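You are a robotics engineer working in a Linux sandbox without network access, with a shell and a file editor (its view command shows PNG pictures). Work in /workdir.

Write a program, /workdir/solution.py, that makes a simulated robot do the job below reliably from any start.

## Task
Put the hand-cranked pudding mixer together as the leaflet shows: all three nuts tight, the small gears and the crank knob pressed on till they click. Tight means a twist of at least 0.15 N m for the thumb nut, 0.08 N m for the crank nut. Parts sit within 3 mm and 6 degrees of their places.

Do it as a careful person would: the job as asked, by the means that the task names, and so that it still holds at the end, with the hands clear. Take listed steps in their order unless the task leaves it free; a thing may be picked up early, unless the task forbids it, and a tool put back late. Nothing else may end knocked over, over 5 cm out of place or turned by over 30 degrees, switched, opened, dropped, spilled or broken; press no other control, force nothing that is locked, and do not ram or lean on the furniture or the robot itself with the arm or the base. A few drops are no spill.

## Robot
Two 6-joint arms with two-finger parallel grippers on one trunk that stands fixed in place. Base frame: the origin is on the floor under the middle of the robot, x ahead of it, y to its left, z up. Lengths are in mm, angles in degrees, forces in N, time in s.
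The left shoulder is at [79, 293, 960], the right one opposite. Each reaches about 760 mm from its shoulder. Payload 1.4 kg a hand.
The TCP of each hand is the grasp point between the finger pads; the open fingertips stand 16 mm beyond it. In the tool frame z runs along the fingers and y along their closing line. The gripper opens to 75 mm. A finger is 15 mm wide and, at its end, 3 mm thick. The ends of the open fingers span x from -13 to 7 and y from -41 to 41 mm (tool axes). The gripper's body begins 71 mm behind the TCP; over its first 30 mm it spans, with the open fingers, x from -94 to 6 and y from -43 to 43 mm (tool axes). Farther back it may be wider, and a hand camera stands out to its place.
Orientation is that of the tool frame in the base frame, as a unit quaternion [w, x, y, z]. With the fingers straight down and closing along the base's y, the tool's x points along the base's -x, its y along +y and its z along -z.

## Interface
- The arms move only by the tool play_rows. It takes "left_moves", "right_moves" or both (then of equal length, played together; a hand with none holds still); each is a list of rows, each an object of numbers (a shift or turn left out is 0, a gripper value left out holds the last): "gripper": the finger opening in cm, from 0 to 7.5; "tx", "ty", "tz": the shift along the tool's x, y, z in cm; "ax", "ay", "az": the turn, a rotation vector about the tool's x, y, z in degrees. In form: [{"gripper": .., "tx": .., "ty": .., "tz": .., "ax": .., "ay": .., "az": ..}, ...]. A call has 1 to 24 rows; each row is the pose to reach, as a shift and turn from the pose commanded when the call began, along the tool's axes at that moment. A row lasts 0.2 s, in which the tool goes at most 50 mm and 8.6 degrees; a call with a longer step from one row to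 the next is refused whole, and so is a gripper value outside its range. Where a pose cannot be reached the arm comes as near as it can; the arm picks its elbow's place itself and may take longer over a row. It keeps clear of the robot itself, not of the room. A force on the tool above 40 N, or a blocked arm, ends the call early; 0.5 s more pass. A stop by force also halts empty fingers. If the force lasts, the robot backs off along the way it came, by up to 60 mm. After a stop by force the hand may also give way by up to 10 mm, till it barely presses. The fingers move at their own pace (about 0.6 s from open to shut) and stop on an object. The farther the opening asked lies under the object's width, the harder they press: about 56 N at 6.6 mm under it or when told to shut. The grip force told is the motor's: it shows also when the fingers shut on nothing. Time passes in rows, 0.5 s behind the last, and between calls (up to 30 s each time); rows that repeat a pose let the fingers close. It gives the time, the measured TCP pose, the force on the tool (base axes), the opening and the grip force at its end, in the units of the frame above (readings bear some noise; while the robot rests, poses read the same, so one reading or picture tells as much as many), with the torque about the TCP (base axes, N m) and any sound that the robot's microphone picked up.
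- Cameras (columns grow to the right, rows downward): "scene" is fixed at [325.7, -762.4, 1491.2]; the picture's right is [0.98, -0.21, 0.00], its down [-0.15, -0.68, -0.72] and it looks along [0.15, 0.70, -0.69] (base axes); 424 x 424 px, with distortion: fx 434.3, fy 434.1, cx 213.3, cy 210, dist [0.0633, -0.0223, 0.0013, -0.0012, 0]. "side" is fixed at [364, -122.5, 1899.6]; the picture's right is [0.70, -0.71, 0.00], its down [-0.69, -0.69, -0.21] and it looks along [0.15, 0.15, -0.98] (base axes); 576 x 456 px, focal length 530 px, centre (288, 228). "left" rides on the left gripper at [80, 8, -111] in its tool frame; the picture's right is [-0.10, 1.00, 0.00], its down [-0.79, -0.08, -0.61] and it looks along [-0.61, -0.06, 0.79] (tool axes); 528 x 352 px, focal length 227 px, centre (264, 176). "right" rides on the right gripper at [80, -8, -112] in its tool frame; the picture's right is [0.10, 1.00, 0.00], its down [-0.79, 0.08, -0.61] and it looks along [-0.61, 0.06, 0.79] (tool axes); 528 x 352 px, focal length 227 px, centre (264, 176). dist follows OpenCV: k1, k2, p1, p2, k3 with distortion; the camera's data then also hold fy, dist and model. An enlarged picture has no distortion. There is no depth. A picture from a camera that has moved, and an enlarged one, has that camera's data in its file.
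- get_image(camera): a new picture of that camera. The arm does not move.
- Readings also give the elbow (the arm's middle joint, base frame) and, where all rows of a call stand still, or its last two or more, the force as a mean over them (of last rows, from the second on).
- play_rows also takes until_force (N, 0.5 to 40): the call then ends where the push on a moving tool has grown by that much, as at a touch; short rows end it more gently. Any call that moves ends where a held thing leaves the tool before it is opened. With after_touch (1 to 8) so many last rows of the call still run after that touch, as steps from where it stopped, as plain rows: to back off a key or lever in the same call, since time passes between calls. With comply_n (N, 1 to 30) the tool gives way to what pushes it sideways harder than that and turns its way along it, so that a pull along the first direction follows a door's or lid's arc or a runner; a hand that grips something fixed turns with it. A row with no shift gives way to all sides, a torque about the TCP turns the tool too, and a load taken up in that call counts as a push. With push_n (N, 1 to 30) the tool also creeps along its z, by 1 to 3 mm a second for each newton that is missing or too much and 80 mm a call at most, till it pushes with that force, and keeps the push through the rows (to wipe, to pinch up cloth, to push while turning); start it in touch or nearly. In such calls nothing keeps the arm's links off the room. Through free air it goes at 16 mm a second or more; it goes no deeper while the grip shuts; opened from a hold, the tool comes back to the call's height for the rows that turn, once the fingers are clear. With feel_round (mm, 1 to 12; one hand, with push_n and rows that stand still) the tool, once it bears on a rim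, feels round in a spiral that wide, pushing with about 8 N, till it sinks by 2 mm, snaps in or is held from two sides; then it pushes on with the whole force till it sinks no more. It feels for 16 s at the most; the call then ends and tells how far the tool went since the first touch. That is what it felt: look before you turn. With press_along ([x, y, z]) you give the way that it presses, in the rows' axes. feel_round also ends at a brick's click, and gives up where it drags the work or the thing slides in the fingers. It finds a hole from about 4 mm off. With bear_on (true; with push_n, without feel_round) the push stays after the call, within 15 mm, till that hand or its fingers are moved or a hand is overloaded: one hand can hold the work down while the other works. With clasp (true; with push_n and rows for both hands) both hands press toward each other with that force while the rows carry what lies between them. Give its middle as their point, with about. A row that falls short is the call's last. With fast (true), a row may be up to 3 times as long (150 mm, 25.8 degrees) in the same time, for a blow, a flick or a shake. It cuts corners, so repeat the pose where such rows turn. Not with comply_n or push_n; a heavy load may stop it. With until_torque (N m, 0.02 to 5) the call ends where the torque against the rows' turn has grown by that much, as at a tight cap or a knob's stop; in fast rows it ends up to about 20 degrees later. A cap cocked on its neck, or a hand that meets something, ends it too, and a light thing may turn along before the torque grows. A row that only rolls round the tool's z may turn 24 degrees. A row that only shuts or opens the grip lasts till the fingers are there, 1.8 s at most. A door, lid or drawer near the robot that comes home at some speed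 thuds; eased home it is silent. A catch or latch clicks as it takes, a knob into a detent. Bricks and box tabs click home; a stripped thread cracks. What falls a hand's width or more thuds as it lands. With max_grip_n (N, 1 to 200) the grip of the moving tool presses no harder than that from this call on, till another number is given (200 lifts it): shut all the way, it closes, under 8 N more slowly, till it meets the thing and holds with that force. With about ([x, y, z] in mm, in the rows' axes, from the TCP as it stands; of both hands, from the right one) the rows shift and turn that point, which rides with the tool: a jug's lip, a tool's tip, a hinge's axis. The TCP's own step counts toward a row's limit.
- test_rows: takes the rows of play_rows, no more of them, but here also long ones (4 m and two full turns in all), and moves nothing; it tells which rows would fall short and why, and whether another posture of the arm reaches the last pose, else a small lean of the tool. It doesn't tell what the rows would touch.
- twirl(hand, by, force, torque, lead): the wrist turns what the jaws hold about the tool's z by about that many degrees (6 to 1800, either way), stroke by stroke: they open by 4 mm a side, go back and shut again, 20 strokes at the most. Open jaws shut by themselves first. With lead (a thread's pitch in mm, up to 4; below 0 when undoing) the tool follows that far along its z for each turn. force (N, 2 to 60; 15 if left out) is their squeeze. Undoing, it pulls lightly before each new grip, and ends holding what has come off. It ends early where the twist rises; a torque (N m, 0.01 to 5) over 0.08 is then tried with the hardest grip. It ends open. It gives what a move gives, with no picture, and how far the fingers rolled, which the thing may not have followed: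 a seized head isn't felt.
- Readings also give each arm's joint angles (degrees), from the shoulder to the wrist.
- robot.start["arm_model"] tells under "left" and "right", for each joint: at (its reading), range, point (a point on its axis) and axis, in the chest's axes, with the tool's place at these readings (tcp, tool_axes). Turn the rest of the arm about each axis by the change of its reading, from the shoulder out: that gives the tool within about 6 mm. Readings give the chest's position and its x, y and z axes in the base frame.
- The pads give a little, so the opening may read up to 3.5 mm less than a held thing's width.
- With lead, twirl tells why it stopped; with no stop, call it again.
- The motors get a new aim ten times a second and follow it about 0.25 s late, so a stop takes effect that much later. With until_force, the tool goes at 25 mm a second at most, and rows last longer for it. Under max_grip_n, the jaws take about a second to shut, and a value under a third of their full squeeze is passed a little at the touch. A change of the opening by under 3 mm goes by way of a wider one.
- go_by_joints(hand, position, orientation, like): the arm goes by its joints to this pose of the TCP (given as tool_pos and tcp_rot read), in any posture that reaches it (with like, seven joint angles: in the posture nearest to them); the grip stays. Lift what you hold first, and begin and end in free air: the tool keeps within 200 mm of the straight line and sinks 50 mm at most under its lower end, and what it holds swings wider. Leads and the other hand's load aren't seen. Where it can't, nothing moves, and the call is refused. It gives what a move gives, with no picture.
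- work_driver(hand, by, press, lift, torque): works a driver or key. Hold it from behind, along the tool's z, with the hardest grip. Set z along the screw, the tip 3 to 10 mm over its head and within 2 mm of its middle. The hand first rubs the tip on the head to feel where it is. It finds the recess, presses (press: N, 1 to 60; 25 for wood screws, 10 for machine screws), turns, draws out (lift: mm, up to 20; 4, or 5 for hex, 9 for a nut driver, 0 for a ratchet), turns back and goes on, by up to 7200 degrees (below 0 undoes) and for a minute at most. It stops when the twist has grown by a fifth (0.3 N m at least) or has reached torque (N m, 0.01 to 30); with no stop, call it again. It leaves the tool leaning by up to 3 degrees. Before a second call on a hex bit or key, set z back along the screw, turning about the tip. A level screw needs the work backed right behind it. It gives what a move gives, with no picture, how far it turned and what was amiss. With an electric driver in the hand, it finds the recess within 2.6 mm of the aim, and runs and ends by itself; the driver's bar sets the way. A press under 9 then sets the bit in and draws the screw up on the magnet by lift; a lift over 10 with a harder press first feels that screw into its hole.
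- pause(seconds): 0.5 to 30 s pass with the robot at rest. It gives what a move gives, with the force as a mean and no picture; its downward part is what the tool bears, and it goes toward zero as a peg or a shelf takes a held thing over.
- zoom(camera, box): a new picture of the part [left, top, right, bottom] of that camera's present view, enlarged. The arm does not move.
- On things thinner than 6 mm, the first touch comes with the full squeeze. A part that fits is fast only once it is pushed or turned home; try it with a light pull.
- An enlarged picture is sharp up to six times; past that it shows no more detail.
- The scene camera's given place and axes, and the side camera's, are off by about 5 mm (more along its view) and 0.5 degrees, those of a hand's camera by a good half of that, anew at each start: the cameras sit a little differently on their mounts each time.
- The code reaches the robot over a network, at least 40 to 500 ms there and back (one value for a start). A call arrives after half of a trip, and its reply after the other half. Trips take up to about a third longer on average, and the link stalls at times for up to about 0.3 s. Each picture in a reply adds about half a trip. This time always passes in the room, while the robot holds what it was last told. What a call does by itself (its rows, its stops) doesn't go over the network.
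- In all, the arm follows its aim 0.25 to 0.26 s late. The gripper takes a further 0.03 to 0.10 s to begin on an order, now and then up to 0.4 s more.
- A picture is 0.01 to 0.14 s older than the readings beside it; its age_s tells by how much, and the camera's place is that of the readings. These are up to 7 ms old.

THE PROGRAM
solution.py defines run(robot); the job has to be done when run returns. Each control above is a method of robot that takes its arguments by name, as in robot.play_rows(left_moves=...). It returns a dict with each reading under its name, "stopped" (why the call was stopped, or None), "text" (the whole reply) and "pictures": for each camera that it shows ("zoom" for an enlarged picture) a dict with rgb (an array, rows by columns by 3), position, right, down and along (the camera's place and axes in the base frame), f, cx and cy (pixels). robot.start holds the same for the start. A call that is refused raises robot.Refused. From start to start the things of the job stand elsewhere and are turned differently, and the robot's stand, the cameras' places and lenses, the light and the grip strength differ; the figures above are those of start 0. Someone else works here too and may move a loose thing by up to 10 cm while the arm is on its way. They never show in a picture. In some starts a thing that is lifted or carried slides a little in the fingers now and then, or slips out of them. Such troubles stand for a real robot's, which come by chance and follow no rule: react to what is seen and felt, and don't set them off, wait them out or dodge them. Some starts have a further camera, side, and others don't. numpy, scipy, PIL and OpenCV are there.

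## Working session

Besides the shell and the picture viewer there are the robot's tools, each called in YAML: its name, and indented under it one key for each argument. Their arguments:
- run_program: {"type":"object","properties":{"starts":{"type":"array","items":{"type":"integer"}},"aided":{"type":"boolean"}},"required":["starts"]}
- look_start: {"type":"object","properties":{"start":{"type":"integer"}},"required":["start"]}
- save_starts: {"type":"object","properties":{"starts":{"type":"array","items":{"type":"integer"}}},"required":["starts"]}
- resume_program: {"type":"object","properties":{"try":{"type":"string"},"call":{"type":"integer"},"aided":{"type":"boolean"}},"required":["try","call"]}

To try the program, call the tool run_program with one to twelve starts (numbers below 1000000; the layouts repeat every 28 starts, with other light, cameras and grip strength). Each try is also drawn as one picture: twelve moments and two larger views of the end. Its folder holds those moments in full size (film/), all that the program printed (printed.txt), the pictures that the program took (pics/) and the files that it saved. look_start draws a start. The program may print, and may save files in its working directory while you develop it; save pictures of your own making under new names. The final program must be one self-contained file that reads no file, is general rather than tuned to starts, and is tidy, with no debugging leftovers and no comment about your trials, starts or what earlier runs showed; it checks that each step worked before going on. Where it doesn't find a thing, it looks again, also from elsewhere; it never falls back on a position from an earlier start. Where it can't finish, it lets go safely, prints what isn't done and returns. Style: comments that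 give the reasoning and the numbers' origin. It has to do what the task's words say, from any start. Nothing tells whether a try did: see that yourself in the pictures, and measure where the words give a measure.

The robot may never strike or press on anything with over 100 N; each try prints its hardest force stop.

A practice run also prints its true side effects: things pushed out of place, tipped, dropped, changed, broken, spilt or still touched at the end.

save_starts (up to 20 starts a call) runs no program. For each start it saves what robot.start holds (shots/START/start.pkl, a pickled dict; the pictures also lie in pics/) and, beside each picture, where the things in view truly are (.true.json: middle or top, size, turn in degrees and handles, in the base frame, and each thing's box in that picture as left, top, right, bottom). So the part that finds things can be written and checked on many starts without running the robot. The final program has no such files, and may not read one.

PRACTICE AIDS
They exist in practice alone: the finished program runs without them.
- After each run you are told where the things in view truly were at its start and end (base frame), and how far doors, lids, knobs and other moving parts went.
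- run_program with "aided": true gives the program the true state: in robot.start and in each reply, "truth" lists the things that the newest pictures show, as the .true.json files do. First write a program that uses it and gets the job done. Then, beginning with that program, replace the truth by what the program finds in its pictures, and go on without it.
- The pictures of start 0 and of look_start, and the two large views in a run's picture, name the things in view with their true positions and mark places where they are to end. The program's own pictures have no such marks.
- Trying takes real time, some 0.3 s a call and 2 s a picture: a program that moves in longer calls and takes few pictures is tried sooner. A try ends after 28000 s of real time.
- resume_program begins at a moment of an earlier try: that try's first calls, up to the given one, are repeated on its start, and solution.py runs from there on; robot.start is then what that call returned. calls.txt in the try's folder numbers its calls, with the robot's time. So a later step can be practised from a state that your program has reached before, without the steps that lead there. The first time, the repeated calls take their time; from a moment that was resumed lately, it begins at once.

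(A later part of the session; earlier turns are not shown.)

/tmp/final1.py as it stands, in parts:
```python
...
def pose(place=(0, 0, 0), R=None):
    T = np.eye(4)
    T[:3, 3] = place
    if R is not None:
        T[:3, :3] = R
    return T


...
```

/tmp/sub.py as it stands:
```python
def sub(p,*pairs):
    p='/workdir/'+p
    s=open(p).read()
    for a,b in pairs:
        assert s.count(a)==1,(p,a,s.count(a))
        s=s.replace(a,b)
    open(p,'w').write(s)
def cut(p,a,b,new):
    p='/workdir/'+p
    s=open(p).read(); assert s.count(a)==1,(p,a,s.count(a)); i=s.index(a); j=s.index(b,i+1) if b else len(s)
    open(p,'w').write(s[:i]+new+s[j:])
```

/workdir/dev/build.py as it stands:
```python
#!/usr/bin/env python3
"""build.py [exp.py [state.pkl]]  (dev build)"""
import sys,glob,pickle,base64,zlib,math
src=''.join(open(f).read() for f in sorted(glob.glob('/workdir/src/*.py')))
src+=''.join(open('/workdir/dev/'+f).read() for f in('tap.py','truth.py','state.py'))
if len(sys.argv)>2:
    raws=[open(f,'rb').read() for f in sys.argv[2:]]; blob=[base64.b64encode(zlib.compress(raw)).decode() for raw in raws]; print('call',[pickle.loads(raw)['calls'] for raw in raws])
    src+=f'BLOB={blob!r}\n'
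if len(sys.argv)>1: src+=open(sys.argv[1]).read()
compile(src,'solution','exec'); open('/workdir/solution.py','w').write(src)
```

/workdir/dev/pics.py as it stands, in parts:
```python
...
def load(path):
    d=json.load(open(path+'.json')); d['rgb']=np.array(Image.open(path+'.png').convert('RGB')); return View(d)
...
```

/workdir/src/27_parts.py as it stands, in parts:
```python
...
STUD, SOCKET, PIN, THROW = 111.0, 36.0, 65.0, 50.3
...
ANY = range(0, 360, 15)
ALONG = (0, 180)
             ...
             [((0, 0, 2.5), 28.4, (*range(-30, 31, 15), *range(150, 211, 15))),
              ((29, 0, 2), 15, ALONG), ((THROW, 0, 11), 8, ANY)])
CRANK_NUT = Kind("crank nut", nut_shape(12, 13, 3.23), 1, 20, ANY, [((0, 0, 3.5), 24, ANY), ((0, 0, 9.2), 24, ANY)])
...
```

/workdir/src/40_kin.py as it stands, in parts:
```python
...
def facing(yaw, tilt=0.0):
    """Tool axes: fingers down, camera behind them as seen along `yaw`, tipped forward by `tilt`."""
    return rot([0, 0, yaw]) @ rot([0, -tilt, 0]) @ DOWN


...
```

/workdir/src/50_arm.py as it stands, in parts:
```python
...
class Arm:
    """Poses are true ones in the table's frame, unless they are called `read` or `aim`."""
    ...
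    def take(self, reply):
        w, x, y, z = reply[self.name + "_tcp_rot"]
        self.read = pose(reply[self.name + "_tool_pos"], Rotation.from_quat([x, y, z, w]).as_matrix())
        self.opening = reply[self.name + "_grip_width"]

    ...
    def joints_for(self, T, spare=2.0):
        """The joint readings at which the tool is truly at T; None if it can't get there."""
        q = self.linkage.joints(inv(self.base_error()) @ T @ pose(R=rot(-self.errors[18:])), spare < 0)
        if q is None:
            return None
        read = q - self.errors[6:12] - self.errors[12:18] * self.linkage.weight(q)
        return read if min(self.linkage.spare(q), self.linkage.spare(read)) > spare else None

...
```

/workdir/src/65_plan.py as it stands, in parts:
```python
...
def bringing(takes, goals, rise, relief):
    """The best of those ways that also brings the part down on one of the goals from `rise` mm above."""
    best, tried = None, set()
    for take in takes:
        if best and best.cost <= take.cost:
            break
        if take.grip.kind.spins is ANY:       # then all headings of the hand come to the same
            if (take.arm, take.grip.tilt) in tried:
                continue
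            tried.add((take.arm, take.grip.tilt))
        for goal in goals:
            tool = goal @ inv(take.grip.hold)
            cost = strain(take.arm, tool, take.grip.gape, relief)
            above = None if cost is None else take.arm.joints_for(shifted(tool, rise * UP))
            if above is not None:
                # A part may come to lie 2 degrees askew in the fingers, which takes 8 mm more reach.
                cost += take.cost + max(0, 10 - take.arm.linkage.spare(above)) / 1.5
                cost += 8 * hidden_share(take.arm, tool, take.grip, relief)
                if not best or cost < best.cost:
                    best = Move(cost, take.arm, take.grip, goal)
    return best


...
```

View /workdir/runs/047_start62/film.png

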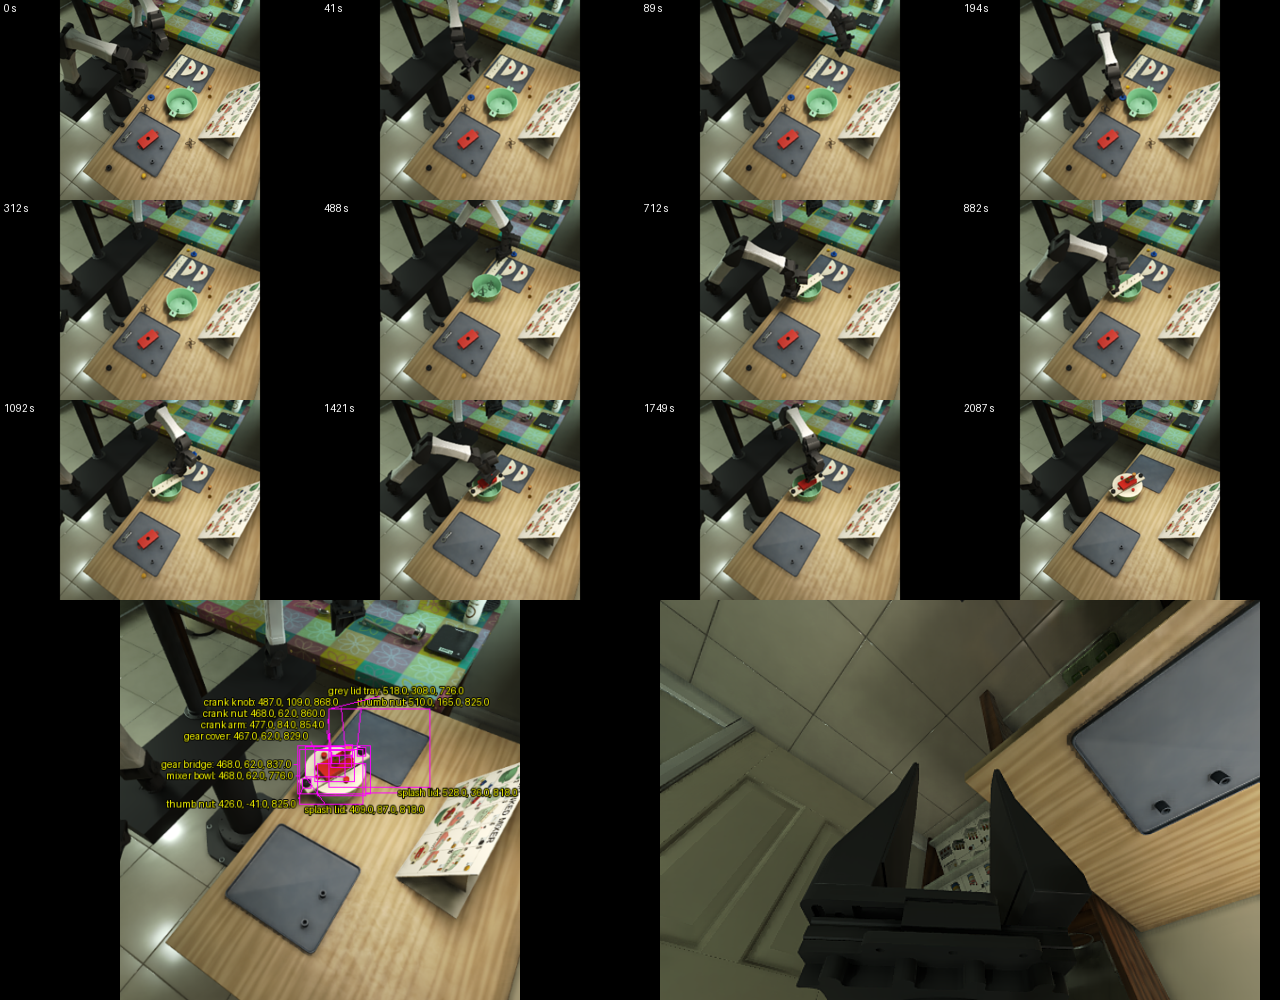

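```bash
cd /workdir; for s in 56 57 58 59 61 62 64 65; do echo "=== $s"; grep -E "FETCH|ASIDE|WORKPL|TROUBLE|^ON .* [1-9]|ASKEW|WIND|REVIEW" runs/047_start$s/debug.txt | cut -c1-110 | awk '{printf "%s; ", $0} END{print ""}' | sed 's/  */ /g'; done
```

```text
=== 56
WORKPLACE 9.8 [650. 100. 720.] [460. 160. 720.] 59 ['crank nut', 'crank knob', 'small gear', 'small gear']; ASIDE small gear [423. 129. 720.] left 0 0 2.0 [380. 280. 720.] 7; ASIDE crank nut [464. 233. 720.] left 0 0 2.3 [380. 320. 720.] 61; ASIDE small gear [495. 95. 720.] left 0 0 2.8 [380. 620. 720.] 172; ASIDE crank knob [517. 170. 720.] left 0 0 3.8 [380. 360. 720.] -60; FETCH beater [462. -89. 724.] left 30 2.5 0.3; FETCH beater [ 679. -193. 724.] right 50 4.6 0.4; FETCH bridge [447. 412. 724.] left 0 0.1 0.0; FETCH thumb nut [407. -18. 720.] left 0 0.1 0.0; WIND left 0 220; ASIDE thumb nut [ 744. -184. 720.] right 53 1 12.6 [380. 0. 720.] 13; FETCH thumb nut [381. -0. 719.] left 0 0.7 0.2; WIND left 10 220; FETCH small gear [378. 620. 719.] left 0 0.2 0.2; ON small gear 1; FETCH small gear [380. 279. 719.] left 0 0.7 0.3; FETCH large gear [ 665. -101. 724.] right 45 4.5 1.0; ON large gear 7; FETCH cover [ 537. -212. 724.] right 45 5.2 0.4; ASIDE crank arm [ 524. -407. 720.] right 10 0 3.4 [380. -22. 720.] 90; FETCH crank arm [380. -21. 720.] left 0 1.4 0.4; FETCH crank nut [377. 319. 721.] left 10 1.3 0.2; WIND left 10 220; FETCH crank knob [378. 360. 720.] left 0 0.4 0.4; ASKEW 0.6; FETCH splash lid [476. 448. 724.] left 0 2.0 1.6; ASIDE splash lid [574. 458. 724.] left 30 0 4.7 [416. 394. 724.] -85; FETCH splash lid [418. 395. 724.] left 10 3.0 2.7; ASKEW 3.2; ASKEW 2.6; 
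=== 57
WORKPLACE 2.2 [583. 85. 720.] [413. 55. 720.] 76 ['cover']; ASIDE cover [416. 121. 720.] left 38 0 4.9 [340. 520. 720.] -90; FETCH beater [ 578. -315. 724.] right 20 1.7 0.2; FETCH beater [ 635. -235. 724.] right 30 2.5 0.3; FETCH bridge [432. 410. 724.] left 0 0.2 0.0; FETCH thumb nut [ 516. -347. 720.] right 0 1.6 0.0; WIND right 0 220; FETCH thumb nut [459. -86. 724.] right 45 4.7 0.0; WIND left 0 220; FETCH small gear [ 322. -234. 720.] right 0 1.8 0.2; ON small gear 1; FETCH small gear [ 333. -122. 720.] left 0 5.4 0.3; FETCH large gear [ 698. -165. 720.] right 45 4.5 0.9; ON large gear 1; FETCH cover [340. 523. 720.] left 0 0.6 0.4; ASIDE crank arm [ 425. -348. 720.] right -12 2 13.5 [376. 175. 720.] -137; FETCH crank arm [377. 175. 721.] left 45 7.8 0.3; FETCH crank nut [336. 195. 720.] left 0 0.5 0.2; WIND left 10 220; FETCH crank knob [563. 269. 724.] left 0 0.7 0.3; ASKEW -2.8; ASKEW -2.1; FETCH splash lid [470. 436. 724.] left 0 2.4 1.8; ON splash lid 1; ASIDE splash lid [568. 420. 724.] left 30 0 3.5 [402. 407. 724.] -115; FETCH splash lid [405. 408. 724.] left 0 2.3 2.1; ASKEW -2.0; 
=== 58
WORKPLACE 2.3 [542. 105. 720.] [402. 60. 720.] 90 ['crank knob', 'small gear']; ASIDE small gear [368. 70. 720.] left 0 0 0.8 [440. 340. 724.] 63; ASIDE crank knob [374. 152. 720.] left 0 0 1.6 [380. 240. 720.] 75; FETCH beater [ 319. -322. 720.] right 0 1.0 0.2; FETCH beater [612. -77. 720.] right 30 2.6 0.2; FETCH bridge [373. 433. 724.] left 0 0.2 0.1; FETCH thumb nut [301. -35. 720.] left 0 2.5 0.0; TROUBLE the thumb nut is not where it was; FETCH thumb nut [282. 29. 720.] right 38 7.3 0.0; WIND right 0 220; ASIDE thumb nut [ 567. -300. 724.] right 0 1 6.0 [280. 120. 720.] 174; FETCH thumb nut [278. 119. 720.] left 0 1.7 0.0; WIND left 0 220; FETCH small gear [440.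 340. 724.] left 0 0.2 0.2; ASIDE small gear [ 275. -147. 720.] left 20 0 7.9 [440. 340. 724.] 177; FETCH small gear [441. 336. 725.] left 0 0.6 0.4; FETCH large gear [ 671. -207. 720.] right 38 4.0 1.1; FETCH cover [ 437. -213. 724.] right 20 3.2 0.4; FETCH crank arm [ 566. -398. 720.] right 20 2.2 0.2; FETCH crank nut [295. 231. 720.] left 0 0.4 0.2; WIND left 10 220; FETCH crank knob [380. 240. 721.] left 0 0.3 0.1; ASKEW 15.2; ASKEW 2.1; FETCH splash lid [402. 468. 724.] left 0 1.6 1.4; ASIDE splash lid [500. 478. 724.] left 20 0 3.0 [382. 427. 724.] -115; FETCH splash lid [384. 429. 725.] left 0 4.4 3.4; ON splash lid 1; ASKEW 2.8; ASKEW 1.7; 
=== 59
WORKPLACE 3.2 [560. 90. 720.] [410. 60. 720.] 88 ['crank nut', 'crank knob', 'large gear']; ASIDE crank nut [351. 97. 720.] left 0 0 1.1 [420. 320. 724.] 1; ASIDE large gear [376. -6. 720.] left 0 0 1.4 [280. 140. 720.] -20; ASIDE crank knob [415. 85. 720.] left 0 0 1.9 [280. 600. 720.] -165; FETCH beater [ 310. -218. 720.] right 20 1.7 0.2; FETCH beater [ 612. -299. 720.] right 30 2.5 0.2; FETCH bridge [351. 410. 724.] left 0 0.2 0.0; FETCH thumb nut [ 497. -350. 720.] right 0 0.4 0.0; WIND right 0 220; FETCH thumb nut [569. -95. 724.] right 38 3.6 0.0; WIND left 0 220; FETCH small gear [286. -4. 720.] left 0 1.6 0.1; FETCH small gear [357. 177. 720.] left 0 2.1 0.4; FETCH large gear [280. 141. 720.] left 0 1.7 1.2; FETCH cover [ 467. -146. 724.] right 30 4.2 0.4; ON cover 3; FETCH crank arm [ 480. -262. 724.] right 20 2.3 0.3; FETCH crank nut [419. 321. 725.] left 0 0.4 0.2; WIND left 10 220; FETCH crank knob [280. 601. 721.] left 0 0.5 0.5; ASKEW -2.9; ASKEW -0.2; FETCH splash lid [384. 442. 724.] left 0 1.5 1.4; FETCH splash lid [482. 439. 724.] left 0 3.7 3.1; ASKEW -0.6; 
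=== 61
WORKPLACE 4.5 [540. 208. 720.] [420. 133. 720.] 60 ['small gear', 'large gear']; ASIDE large gear [386. 230. 720.] left 0 0 1.2 [420. 420. 724.] 148; ASIDE small gear [399. 103. 720.] left 0 0 0.5 [280. 100. 720.] -11; FETCH beater [ 534. -287. 720.] right 30 2.5 0.0; FETCH beater [ 623. -165. 720.] right 38 3.4 0.0; FETCH bridge [311. 510. 724.] left 0 0.1 0.0; FETCH thumb nut [ 355. -203. 724.] right 0 0.3 0.0; TROUBLE the thumb nut is not where it was; FETCH thumb nut [ 431. -182. 727.] right 0 0.1 0.0; WIND left 0 220; ASIDE thumb nut [298. 173. 720.] left 50 0 6.5 [340. 460. 724.] 122; FETCH thumb nut [342. 462. 725.] left 0 0.1 0.0; WIND left 0 220; FETCH small gear [381. -60. 724.] left 0 0.4 0.2; FETCH small gear [281. 101. 720.] left 0 4.1 0.3; ON small gear 2; FETCH large gear [419. 421. 724.] left 0 1.0 0.9; FETCH cover [446. -51. 724.] right 30 4.1 0.4; ON cover 1; ASIDE crank arm [ 465. -269. 720.] left 50 0 12.9 [440. 429. 724.] -157; TROUBLE the left arm can't reach [ 464. -264. 737.]; ASIDE crank arm [ 470. -272. 720.] left 53 0 19.2 [342. 462. 724.] -95; FETCH crank arm [347. 466. 724.] left 0 3.5 0.4; FETCH crank nut [549. 403. 724.] left 10 4.5 0.0; WIND left 0 220; FETCH crank knob [399. 288. 720.] left 0 0.1 0.0; ASKEW 0.0; FETCH splash lid [443. 543. 724.] left 0 2.1 1.6; ON splash lid 1; FETCH splash lid [344. 542. 724.] left 0 2.1 1.6; ASKEW 0.3; 
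=== 62
WORKPLACE 8.9 [604. 5. 720.] [454. 65. 720.] 74 ['large gear', 'small gear']; ASIDE large gear [397. -33. 720.] left 0 0 1.3 [400. 520. 720.] 35; TROUBLE the large gear is not where it was; WORKPLACE 8.9 [603. 4. 721.] [453. 64. 721.] 74 ['small gear', 'large gear']; ASIDE small gear [449. 102. 720.] left 0 0 1.5 [400. 520. 720.] -22; ASIDE large gear [465. 10. 720.] left 0 0 4.0 [460. 500. 720.] 138; FETCH beater [ 429. -143. 720.] right 20 1.7 0.5; ASIDE beater [ 770. -193. 720.] right 65 0 9.9 [ 380. -100. 720.] 110; FETCH beater [ 381. -100. 720.] left 20 1.7 0.5; FETCH bridge [409. 309. 724.] left 0 0.6 0.3; TROUBLE the left arm can't reach [466. 59. 877.]; TROUBLE there is no place to put the bridge; REVIEW bridge [-0.48 -1.39 22.54 -0.79 -0.17 1.93]; FETCH bridge [465. 57. 833.] left 10 0.9 0.3; FETCH thumb nut [ 358. -296. 720.] right 0 0.2 0.1; ON thumb nut 1; WIND right 0 220; FETCH thumb nut [ 455. -524. 720.] right 45 4.2 0.2; WIND left 10 220; FETCH small gear [399. 519. 721.] left 0 0.3 0.3; ASIDE small gear [ 636. -462. 720.] right 45 0 6.0 [420. 240. 724.] 31; FETCH small gear [420. 242. 726.] left 0 0.4 0.3; FETCH large gear [459. 500. 721.] left 0 1.0 1.0; ON large gear 1; FETCH cover [ 546. -290. 724.] right 30 3.9 0.5; ON cover 1; ASIDE crank arm [ 427. -366. 724.] right 20 0 11.3 [ 372. -121. 720.] 70; FETCH crank arm [ 374. -119. 720.] right 30 3.0 0.4; ASIDE crank nut [731. 185. 720.] left 50 0 7.8 [420. 220. 724.] 0; FETCH crank nut [423. 217. 724.] left 0 0.7 0.4; WIND left 10 180; FETCH crank knob [706. 245. 720.] left 45 3.8 0.5; ASKEW -5.2; ASKEW -3.1; ASKEW -0.7; FETCH splash lid [443. 341. 724.] left 10 2.8 2.4; FETCH splash lid [542. 340. 724.] left 20 6.0 4.5; ASKEW -0.0; 
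=== 64
WORKPLACE 2.9 [550. 44. 720.] [410. 74. 720.] 75 ['crank nut', 'crank knob']; ASIDE crank nut [324. 52. 720.] left 0 0 0.5 [460. 260. 724.] 49; ASIDE crank knob [402. -45. 720.] left 0 0 1.5 [400. 540. 720.] 150; TROUBLE the crank knob is not where it was; WORKPLACE 2.0 [550. 44. 721.] [400. 74. 721.] 75 ['crank knob']; ASIDE crank knob [424. 36. 720.] left -30 0 5.7 [407. 537. 720.] -23; FETCH beater [ 287. -271. 720.] right 20 1.8 0.0; FETCH beater [ 697. -292. 720.] right 45 3.8 0.0; FETCH bridge [340. 329. 724.] left 0 0.1 0.0; FETCH thumb nut [ 365. -441. 720.] right 0 0.0 0.0; ON thumb nut 1; WIND right 0 220; FETCH thumb nut [304. -7. 720.] right 45 6.6 0.0; WIND left 0 220; FETCH small gear [ 379. -371. 724.] right 20 4.5 0.3; ASIDE small gear [ 624. -261. 720.] right 30 0 4.3 [280. 0. 720.] 63; FETCH small gear [280. 1. 721.] left 0 1.7 0.3; FETCH large gear [ 650. -194. 720.] right 30 3.4 0.9; ON large gear 1; FETCH cover [ 447. -299. 724.] right 20 3.3 0.4; FETCH crank arm [ 481. -417. 720.] right 20 3.6 0.3; FETCH crank nut [461. 260. 727.] left 0 0.2 0.0; WIND left 0 220; FETCH crank knob [369. 548. 720.] left 0 0.2 0.2; ASKEW -1.9; FETCH splash lid [468. 371. 724.] left 0 2.1 1.6; FETCH splash lid [370. 363. 724.] left 10 2.1 1.8; ASKEW -4.9; ASKEW 0.0; 
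=== 65
WORKPLACE 3.7 [543. 145. 720.] [423. 85. 720.] 75 ['crank arm', 'large gear']; ASIDE large gear [320. 155. 720.] left 0 0 1.1 [320. 200. 720.] 10; TROUBLE the large gear is not where it was; WORKPLACE 3.0 [544. 146. 720.] [424. 86. 720.] 75 ['crank arm']; ASIDE crank arm [355. 67. 720.] left 0 0 1.0 [279. 78. 720.] 87; FETCH beater [ 273. -174. 720.] left 0 1.6 0.3; FETCH beater [ 600. -285. 720.] right 20 1.7 0.4; FETCH bridge [317. 427. 724.] left 0 0.2 0.2; FETCH thumb nut [ 498. -332. 720.] right 0 0.0 0.0; WIND right 0 220; FETCH thumb nut [ 369. -110. 724.] left 0 0.5 0.0; WIND left 0 220; FETCH small gear [ 383. -311. 720.] right 20 1.9 0.2; FETCH small gear [316. 15. 720.] left 0 7.2 0.3; ON small gear 2; FETCH large gear [306. 240. 720.] left 0 1.3 1.0; ON large gear 1; FETCH cover [ 438. -131. 724.] right 30 4.1 0.5; ON cover 3; FETCH crank arm [280. 78. 720.] left 0 2.7 0.4; FETCH crank nut [407. 233. 720.] left 0 0.7 0.2; WIND left 10 220; FETCH crank knob [650. 334. 720.] left 30 2.5 0.3; ASKEW -2.6; ASKEW -1.7; FETCH splash lid [446. 471. 724.] left 0 2.7 2.4; FETCH splash lid [347. 462. 724.] left 20 5.0 3.8; ASKEW -1.6; 
```

```bash
cd /workdir; f=$(grep -l "ON large gear 7" runs/047*/debug.txt); echo $f; n=$(grep -n "FETCH large gear" $f | tail -1 | cut -d: -f1); m=$(grep -n "ON large gear 7" $f | cut -d: -f1); sed -n "$n,${m}p" $f | grep -E "FETCH|  at|STUCK|WIGGLE|align" | cut -c1-120; for f in $(grep -l "ON cover 3" runs/047*/debug.txt); do echo $f; n=$(grep -n "FETCH cover" $f | tail -1 | cut -d: -f1); m=$(grep -n "ON cover 3" $f | cut -d: -f1); sed -n "$n,${m}p" $f | grep -E "FETCH|  at|STUCK|WIGGLE" | cut -c1-120; done
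```

```text
runs/047_start56/debug.txt
FETCH large gear [ 665. -101.  724.] right 45 4.5 1.0
align [ 0.38  1.04 -0.67 -0.04 -0.29  0.21] [-1.1  -4.47 -1.89 -0.66 -0.27 -0.49]
align [ 2.01  0.04  0.58 -0.06 -0.01  0.09] [-0.79 -4.65 -2.   -0.67 -0.28 -0.45]
  at [-0.14 -0.77 38.73  0.09  0.09  0.12] F [0.7 0.8 0.4] true None
  at [ 2.04 -0.06 34.67  0.21 -0.58  0.27] F [-2.4 -2.7  4.6] true None
  at [ 2.37  0.74 34.74  1.53 -0.8   0.2 ] F [3.6 1.9 5.9] true None
  at [ 2.48  0.79 34.72  1.39 -0.87  0.21] F [ 1.7 -1.9  9.3] true None
  at [ 2.63  1.04 34.76  1.25 -0.92  0.41] F [-0.5 -3.7 11. ] true None
STUCK 0 [0. 0.] [-0.14 -0.77]
align [-1.56  3.71  0.16 -0.04 -0.09  0.55] [-1.32 -3.94 -2.52 -0.52 -0.2  -0.3 ]
  at [ 0.18 -0.76 40.97  0.    0.06  0.07] F [-0.1 -0.4  0.2] true None
  at [ 1.23 -0.83 34.65  0.29 -0.25  0.24] F [1.9 1.1 3.6] true None
  at [ 1.75 -0.52 34.69  1.12 -1.04  0.71] F [ 0.7 -1.6  8.8] true None
  at [ 2.14  0.32 34.76  1.66 -1.06  0.25] F [ 2.2 -0.9  8.5] true None
STUCK 1 [0.  0.5] [ 0.18 -0.26]
align [-0.48  1.49 -1.45 -0.35  0.14  0.06] [-1.94 -3.88 -2.98 -0.56  0.01 -0.28]
  at [ 0.07  0.08 40.96  0.01 -0.08  0.27] F [1.5 2.1 1.3] true None
  at [ 2.14 -1.85 34.72 -0.15 -0.78  0.27] F [-3.3 -3.6  1.3] true None
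  at [ 2.82 -1.47 34.74  0.18 -1.27  0.56] F [-5.6 -5.3  5.3] true None
  at [ 3.33 -0.51 34.78  1.87 -1.2   0.31] F [1.4 0.6 7.6] true None
STUCK 2 [-1.   0.5] [-0.93  0.58]
align [-0.85  1.13 -0.63 -0.29 -0.23  0.37] [-2.43 -4.04 -2.58 -0.49 -0.01 -0.18]
  at [-0.12 -1.36 38.55 -0.07 -0.04  0.03] F [-4.9 -3.1 -0.3] true None
  at [ 0.79  0.29 34.67  0.52 -0.52  0.55] F [-6.4 -6.2  2.9] true None
  at [ 1.21  1.14 34.72  1.7  -0.51  0.27] F [2.9 1.5 6.3] true None
  at [ 1.34  1.14 34.69  1.63 -0.54  0.24] F [-0.3 -2.9 11.6] true None
  at [ 1.36  1.25 34.69  1.61 -0.51  0.2 ] F [ 0.1 -2.6 11. ] true None
STUCK 3 [1.25 0.25] [ 1.13 -1.11]
align [-0.75  0.4  -4.35 -0.55  0.03  0.11] [-2.12 -4.6  -2.95 -0.6   0.   -0.16]
  at [ 0.98 -1.38 41.52 -0.12 -0.21 -0.13] F [-0.3 -0.3  1.2] true None
  at [ 0.62 -0.73 34.68  0.11 -0.37  0.1 ] F [1.5 1.4 3.9] true None
  at [ 0.72 -0.6  34.72  0.68 -0.92  0.43] F [ 0.4 -1.6  8.3] true None
  at [ 0.98  0.01 34.7   1.8  -0.64  0.08] F [ 1.  -0.3  9.2] true None
STUCK 4 [0.5 1.5] [1.48 0.12]
align [-0.54  1.49 -3.14 -0.49  0.14  0.1 ] [-1.81 -4.65 -3.04 -0.57  0.09 -0.23]
  at [ 0.84  0.4  40.88  0.03 -0.26  0.15] F [1.7 1.4 1.8] true None
  at [ 1.04 -0.47 34.67  0.04 -0.54  0.23] F [-0.5  0.3  2.7] true None
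  at [ 2.4  -0.   34.72  0.53 -1.06  0.73] F [-1.  -1.8  6.4] true None
  at [ 2.83  0.86 34.78  1.63 -1.16  0.55] F [-1.1 -3.6  7.6] true None
STUCK 5 [-1.25 -1.25] [-0.41 -0.85]
align [-0.63  0.96 -3.52 -0.6   0.09  0.6 ] [-1.98 -4.62 -4.16 -0.65  0.12 -0.14]
  at [ 1.12 -0.09 41.74 -0.32 -0.47 -0.14] F [-2.7 -2.  -0.4] true None
  at [ 1.9  -0.77 34.68 -0.33 -0.31 -0.2 ] F [-5.3 -4.4  0.1] true None
  at [ 2.02 -0.94 34.77  0.5  -0.83  0.21] F [ 0.4 -0.8  8. ] true None
  at [ 2.1  -1.79 34.8   1.41 -1.04 -0.31] F [ 1.7 -0.2 10. ] true None
STUCK 6 [-0.75  2.  ] [0.37 1.91]
align [-0.48  2.11 -1.1  -0.53 -0.02  0.12] [-1.95 -4.3  -3.75 -0.63  0.13 -0.19]
  at [ 1.53 -0.35 41.95 -0.29 -0.52 -0.01] F [-0.1  0.7  1.1] true None
  at [ 0.26 -0.37 34.66 -0.03 -0.41  0.17] F [-2.8 -1.9  0.6] true None
  at [ 1.1   0.38 28.82  0.11 -0.63  0.45] F [-0.4  0.8  1.5] true None
  at [ 0.89  0.59 22.74  0.63 -0.01  0.5 ] F [ 5.5  4.3 -0.7] true None
  at [ 1.26  0.43 17.07  0.4  -0.31  0.39] F [0.4 1.  1.3] true None
  at [ 1.19  0.59 11.25  0.71 -0.22  0.17] F [ 2.9  3.5 -1.2] true None
  at [ 1.24  0.71  4.53  0.56 -0.49  0.28] F [1.  2.3 0.7] true None
  at [ 1.82  0.45  0.09  0.33 -0.65  0.16] F [-0.1 -0.4  3.8] true None
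runs/047_start59/debug.txt
FETCH cover [ 467. -146.  724.] right 30 4.2 0.4
  at [ 1.71 -1.5  10.32 -0.26 -0.64 -0.18] F [-1.4 -1.8  5.1] true None
  at [ 3.07 -0.66 10.95  1.7   0.56 -0.96] F [2.5 0.4 6.1] true None
WIGGLE False
STUCK 0 [0. 0.] [ 1.71 -1.5 ]
  at [ 0.96 -1.18  9.97 -0.18 -0.51 -0.29] F [ 0.1 -1.6  7.1] true None
  at [ 3.19 -0.95 10.74  0.87  0.27 -0.86] F [3.5 0.2 5.4] true None
WIGGLE False
STUCK 1 [0. 0.] [ 0.96 -1.18]
  at [ 1.47 -1.45  9.65 -0.46 -1.18 -0.21] F [ 0.3 -1.5  3.5] true None
  at [ 3.25 -1.13 10.81  0.68  0.01 -0.02] F [2.6 1.2 3.9] true None
WIGGLE False
STUCK 2 [-0.5  0.5] [ 0.97 -0.95]
  at [-0.89 -0.31  5.16  0.02 -0.12 -0.07] F [2.1 0.1 0.2] true None
  at [-0.02 -0.22 -0.12 -0.08 -0.46 -0.13] F [ 0.2 -0.2  5.8] true None
runs/047_start65/debug.txt
FETCH cover [ 438. -131.  724.] right 30 4.1 0.5
  at [ 0.85 -0.7   9.72  0.29 -0.68 -0.48] F [-2.3 -2.6  4.6] true None
  at [ 3.31 -0.76 11.61  0.56  1.19  0.07] F [ 2.2 -0.1  6.2] true None
WIGGLE False
STUCK 0 [0. 0.] [ 0.85 -0.7 ]
  at [ 1.64 -1.13 10.15 -0.12 -0.28 -0.21] F [ 0.  -0.9  7.1] true None
  at [ 3.41 -0.85 11.12  0.7   0.73  0.25] F [1.9 0.2 6.6] true None
WIGGLE False
STUCK 1 [-0.25  0.25] [ 1.39 -0.88]
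  at [ 1.68 -0.84  9.45  0.73 -0.86 -0.16] F [-1.7 -2.   4.3] true None
  at [ 3.24 -0.77 11.24  1.2   0.75 -0.6 ] F [ 2.  -1.   4.7] true None
WIGGLE False
STUCK 2 [-0.75  0.  ] [ 0.93 -0.84]
  at [ 0.61 -0.6   7.38 -0.15 -0.22 -0.04] F [-0.3  0.6  1.5] true None
  at [-0.15 -0.21 -0.03 -0.51  0.08 -0.17] F [-0.3 -0.7  4.1] true None
```

```bash
cd /workdir; cp -r src /tmp/src_bak12; cat > /tmp/e5.py <<'EOF'
exec(open('/tmp/sub.py').read())
sub('src/27_parts.py',('((29, 0, 2), 15, ALONG), ((THROW, 0, 11), 8, ANY)])','((29, 0, 2), 15, ALONG), ((THROW, 0, 11), 8, ANY), ((THROW, 0, 14.5), 8, ANY)])'))
sub('src/65_plan.py',('''                # A part may come to lie 2 degrees askew in the fingers, which takes 8 mm more reach.
                cost += take.cost + max(0, 10 - take.arm.linkage.spare(above)) / 1.5
''','''                # A part may come to lie 2 or 3 degrees askew in the fingers, which takes 8 to 13 mm more reach.
                spare = take.arm.linkage.spare(above)
                cost += take.cost + max(0, 10 - spare) / 1.5 + max(0, 16 - spare) / 6
'''))
EOF
python3 /tmp/e5.py; python3 dev/build.py; cat src/40_kin.py | sed -n 1,81p; python3 - <<'EOF'
exec(open('/workdir/dev/pics.py').read())
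r=type('R',(),{})(); r.start=pickle.load(open('/workdir/shots/6/start.pkl','rb')); r.seen=[]
a=Arm(r,'left')
for z in (840,880):
  for tilt in (0,10):
    print(z,tilt,[(R,None if (q:=a.joints_for(pose(a.linkage.base*[1,1,0]+[R*.85,-R*.527,z],facing(-32,tilt)),0)) is None else round(a.linkage.spare(q))) for R in range(380,500,10)])
EOF
```

```text
# ======================================================================================
# The arm's geometry
# ======================================================================================

DOWN = np.diag([-1.0, 1.0, -1.0])


def facing(yaw, tilt=0.0):
    """Tool axes: fingers down, camera behind them as seen along `yaw`, tipped forward by `tilt`."""
    return rot([0, 0, yaw]) @ rot([0, -tilt, 0]) @ DOWN


class Linkage:
    """Kinematics of one arm. Joints: base yaw, three pitches, wrist yaw and roll, with the
    signs of the right arm; the lengths are those of robot.start["arm_model"]."""

    UPPER, FORE, BEND = 264.0, math.hypot(245, 60), math.degrees(math.atan2(60, 245))
    HUB, WRIST, HAND, ASIDE = 20.0, 74.0, 166.3, 44.0
    # The joints' ranges; the elbow is kept from quite straight, where it could not be steered.
    LOW, HIGH = np.array([-148, -88, 19, -88, 2, -118.0]), np.array([148, 118, 175, 88, 178, 118.0])
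    # The kg of each link that each joint bears: guesses, since the calibration scales the sag.
    BORNE = np.triu(np.tile([1.4, 1.0, 0.45, 0.4, 0.7], (6, 1)), -1)

    def __init__(self, base):
        self.base = np.array(base, float)

    def chain(self, q):
        """The tool's pose, and a point on each joint's axis with that axis."""
        out, side = heading(q[0]), heading(q[0] + 90)

        def pitched(angle):
            return math.sin(math.radians(angle)) * out + math.cos(math.radians(angle)) * UP

        shoulder = self.base + self.HUB * out
        elbow = shoulder + self.UPPER * pitched(q[1])
        wrist = elbow + self.FORE * pitched(q[1] + q[2] - self.BEND)
        neck, across = pitched(q[1:4].sum()), pitched(q[1:4].sum() + 90)
        z = math.sin(math.radians(q[4])) * neck - math.cos(math.radians(q[4])) * side
        x = math.cos(math.radians(q[5])) * across + math.sin(math.radians(q[5])) * np.cross(z, across)
        knuckle = wrist + self.WRIST * neck
        T = pose(knuckle + self.HAND * z + self.ASIDE * x, np.c_[x, np.cross(z, x), z])
        return T, np.array([self.base, shoulder, elbow, wrist, knuckle, knuckle]), \
            np.array([UP, side, side, side, -across, z])

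    def spare(self, q):
        """How many degrees the joint that is nearest to a stop is from it. The last degrees of the
        elbow add next to no reach, so there 1.5 mm of reach count as one."""
        reach = (self.UPPER + self.FORE) * (1 - math.cos(math.radians(q[2] - self.BEND) / 2))
        return float(min((q - self.LOW).min(), (self.HIGH - q).min(), reach / 1.5))

    def joints(self, T, nearest=False):
        """Joint angles for a tool pose; beyond the stretched arm None, or the nearest."""
        x, z = T[:3, 0], T[:3, 2]
        knuckle = T[:3, 3] - self.HAND * z - self.ASIDE * x - self.base
        yaw = math.degrees(math.atan2(knuckle[1], knuckle[0]))
        out, side = heading(yaw), heading(yaw + 90)
        neck = unit(z - (z @ side) * side)
        pitch = math.degrees(math.atan2(neck @ out, neck[2])) % 360
        across = np.cross(side, neck)
        wrist = knuckle - self.WRIST * neck - self.HUB * out
        cosine = (wrist @ wrist - self.UPPER ** 2 - self.FORE ** 2) / (2 * self.UPPER * self.FORE)
        if abs(cosine) > 1 and not nearest:
            return None
        cosine = np.clip(cosine, -1, 1)
        bend = math.acos(cosine)
        shoulder = math.degrees(math.atan2(wrist @ out, wrist[2])
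                                - math.atan2(self.FORE * math.sin(bend), self.UPPER + self.FORE * cosine))
        elbow = math.degrees(bend) + self.BEND
        return np.array([yaw, shoulder, elbow, pitch - shoulder - elbow,
                         math.degrees(math.acos(np.clip(-z @ side, -1, 1))),
                         math.degrees(math.atan2(x @ np.cross(z, across), x @ across))])

    def weight(self, q):
        """Gravity's torque on each joint in N m."""
        T, points, axes = self.chain(q)
        places = [(points[1] + points[2]) / 2, (points[2] + points[3]) / 2, points[4],
                  points[5] + 35 * axes[5], apply(T, [-self.ASIDE, 0, -95])]
        moments = self.BORNE @ places - self.BORNE.sum(1)[:, None] * points
        return 0.00981 * (moments[:, 0] * axes[:, 1] - moments[:, 1] * axes[:, 0])


840 0 [(380, 31), (390, 30), (400, 28), (410, 26), (420, 24), (430, 22), (440, 20), (450, 17), (460, 12), (470, 5), (480, None), (490, None)]
840 10 [(380, 46), (390, 45), (400, 44), (410, 43), (420, 41), (430, 40), (440, 38), (450, 36), (460, 34), (470, 32), (480, 25), (490, 19)]
880 0 [(380, 24), (390, 22), (400, 20), (410, 19), (420, 16), (430, 14), (440, 11), (450, 8), (460, 3), (470, None), (480, None), (490, None)]
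880 10 [(380, 38), (390, 37), (400, 36), (410, 35), (420, 33), (430, 32), (440, 30), (450, 28), (460, 26), (470, 24), (480, 17), (490, 11)]
```

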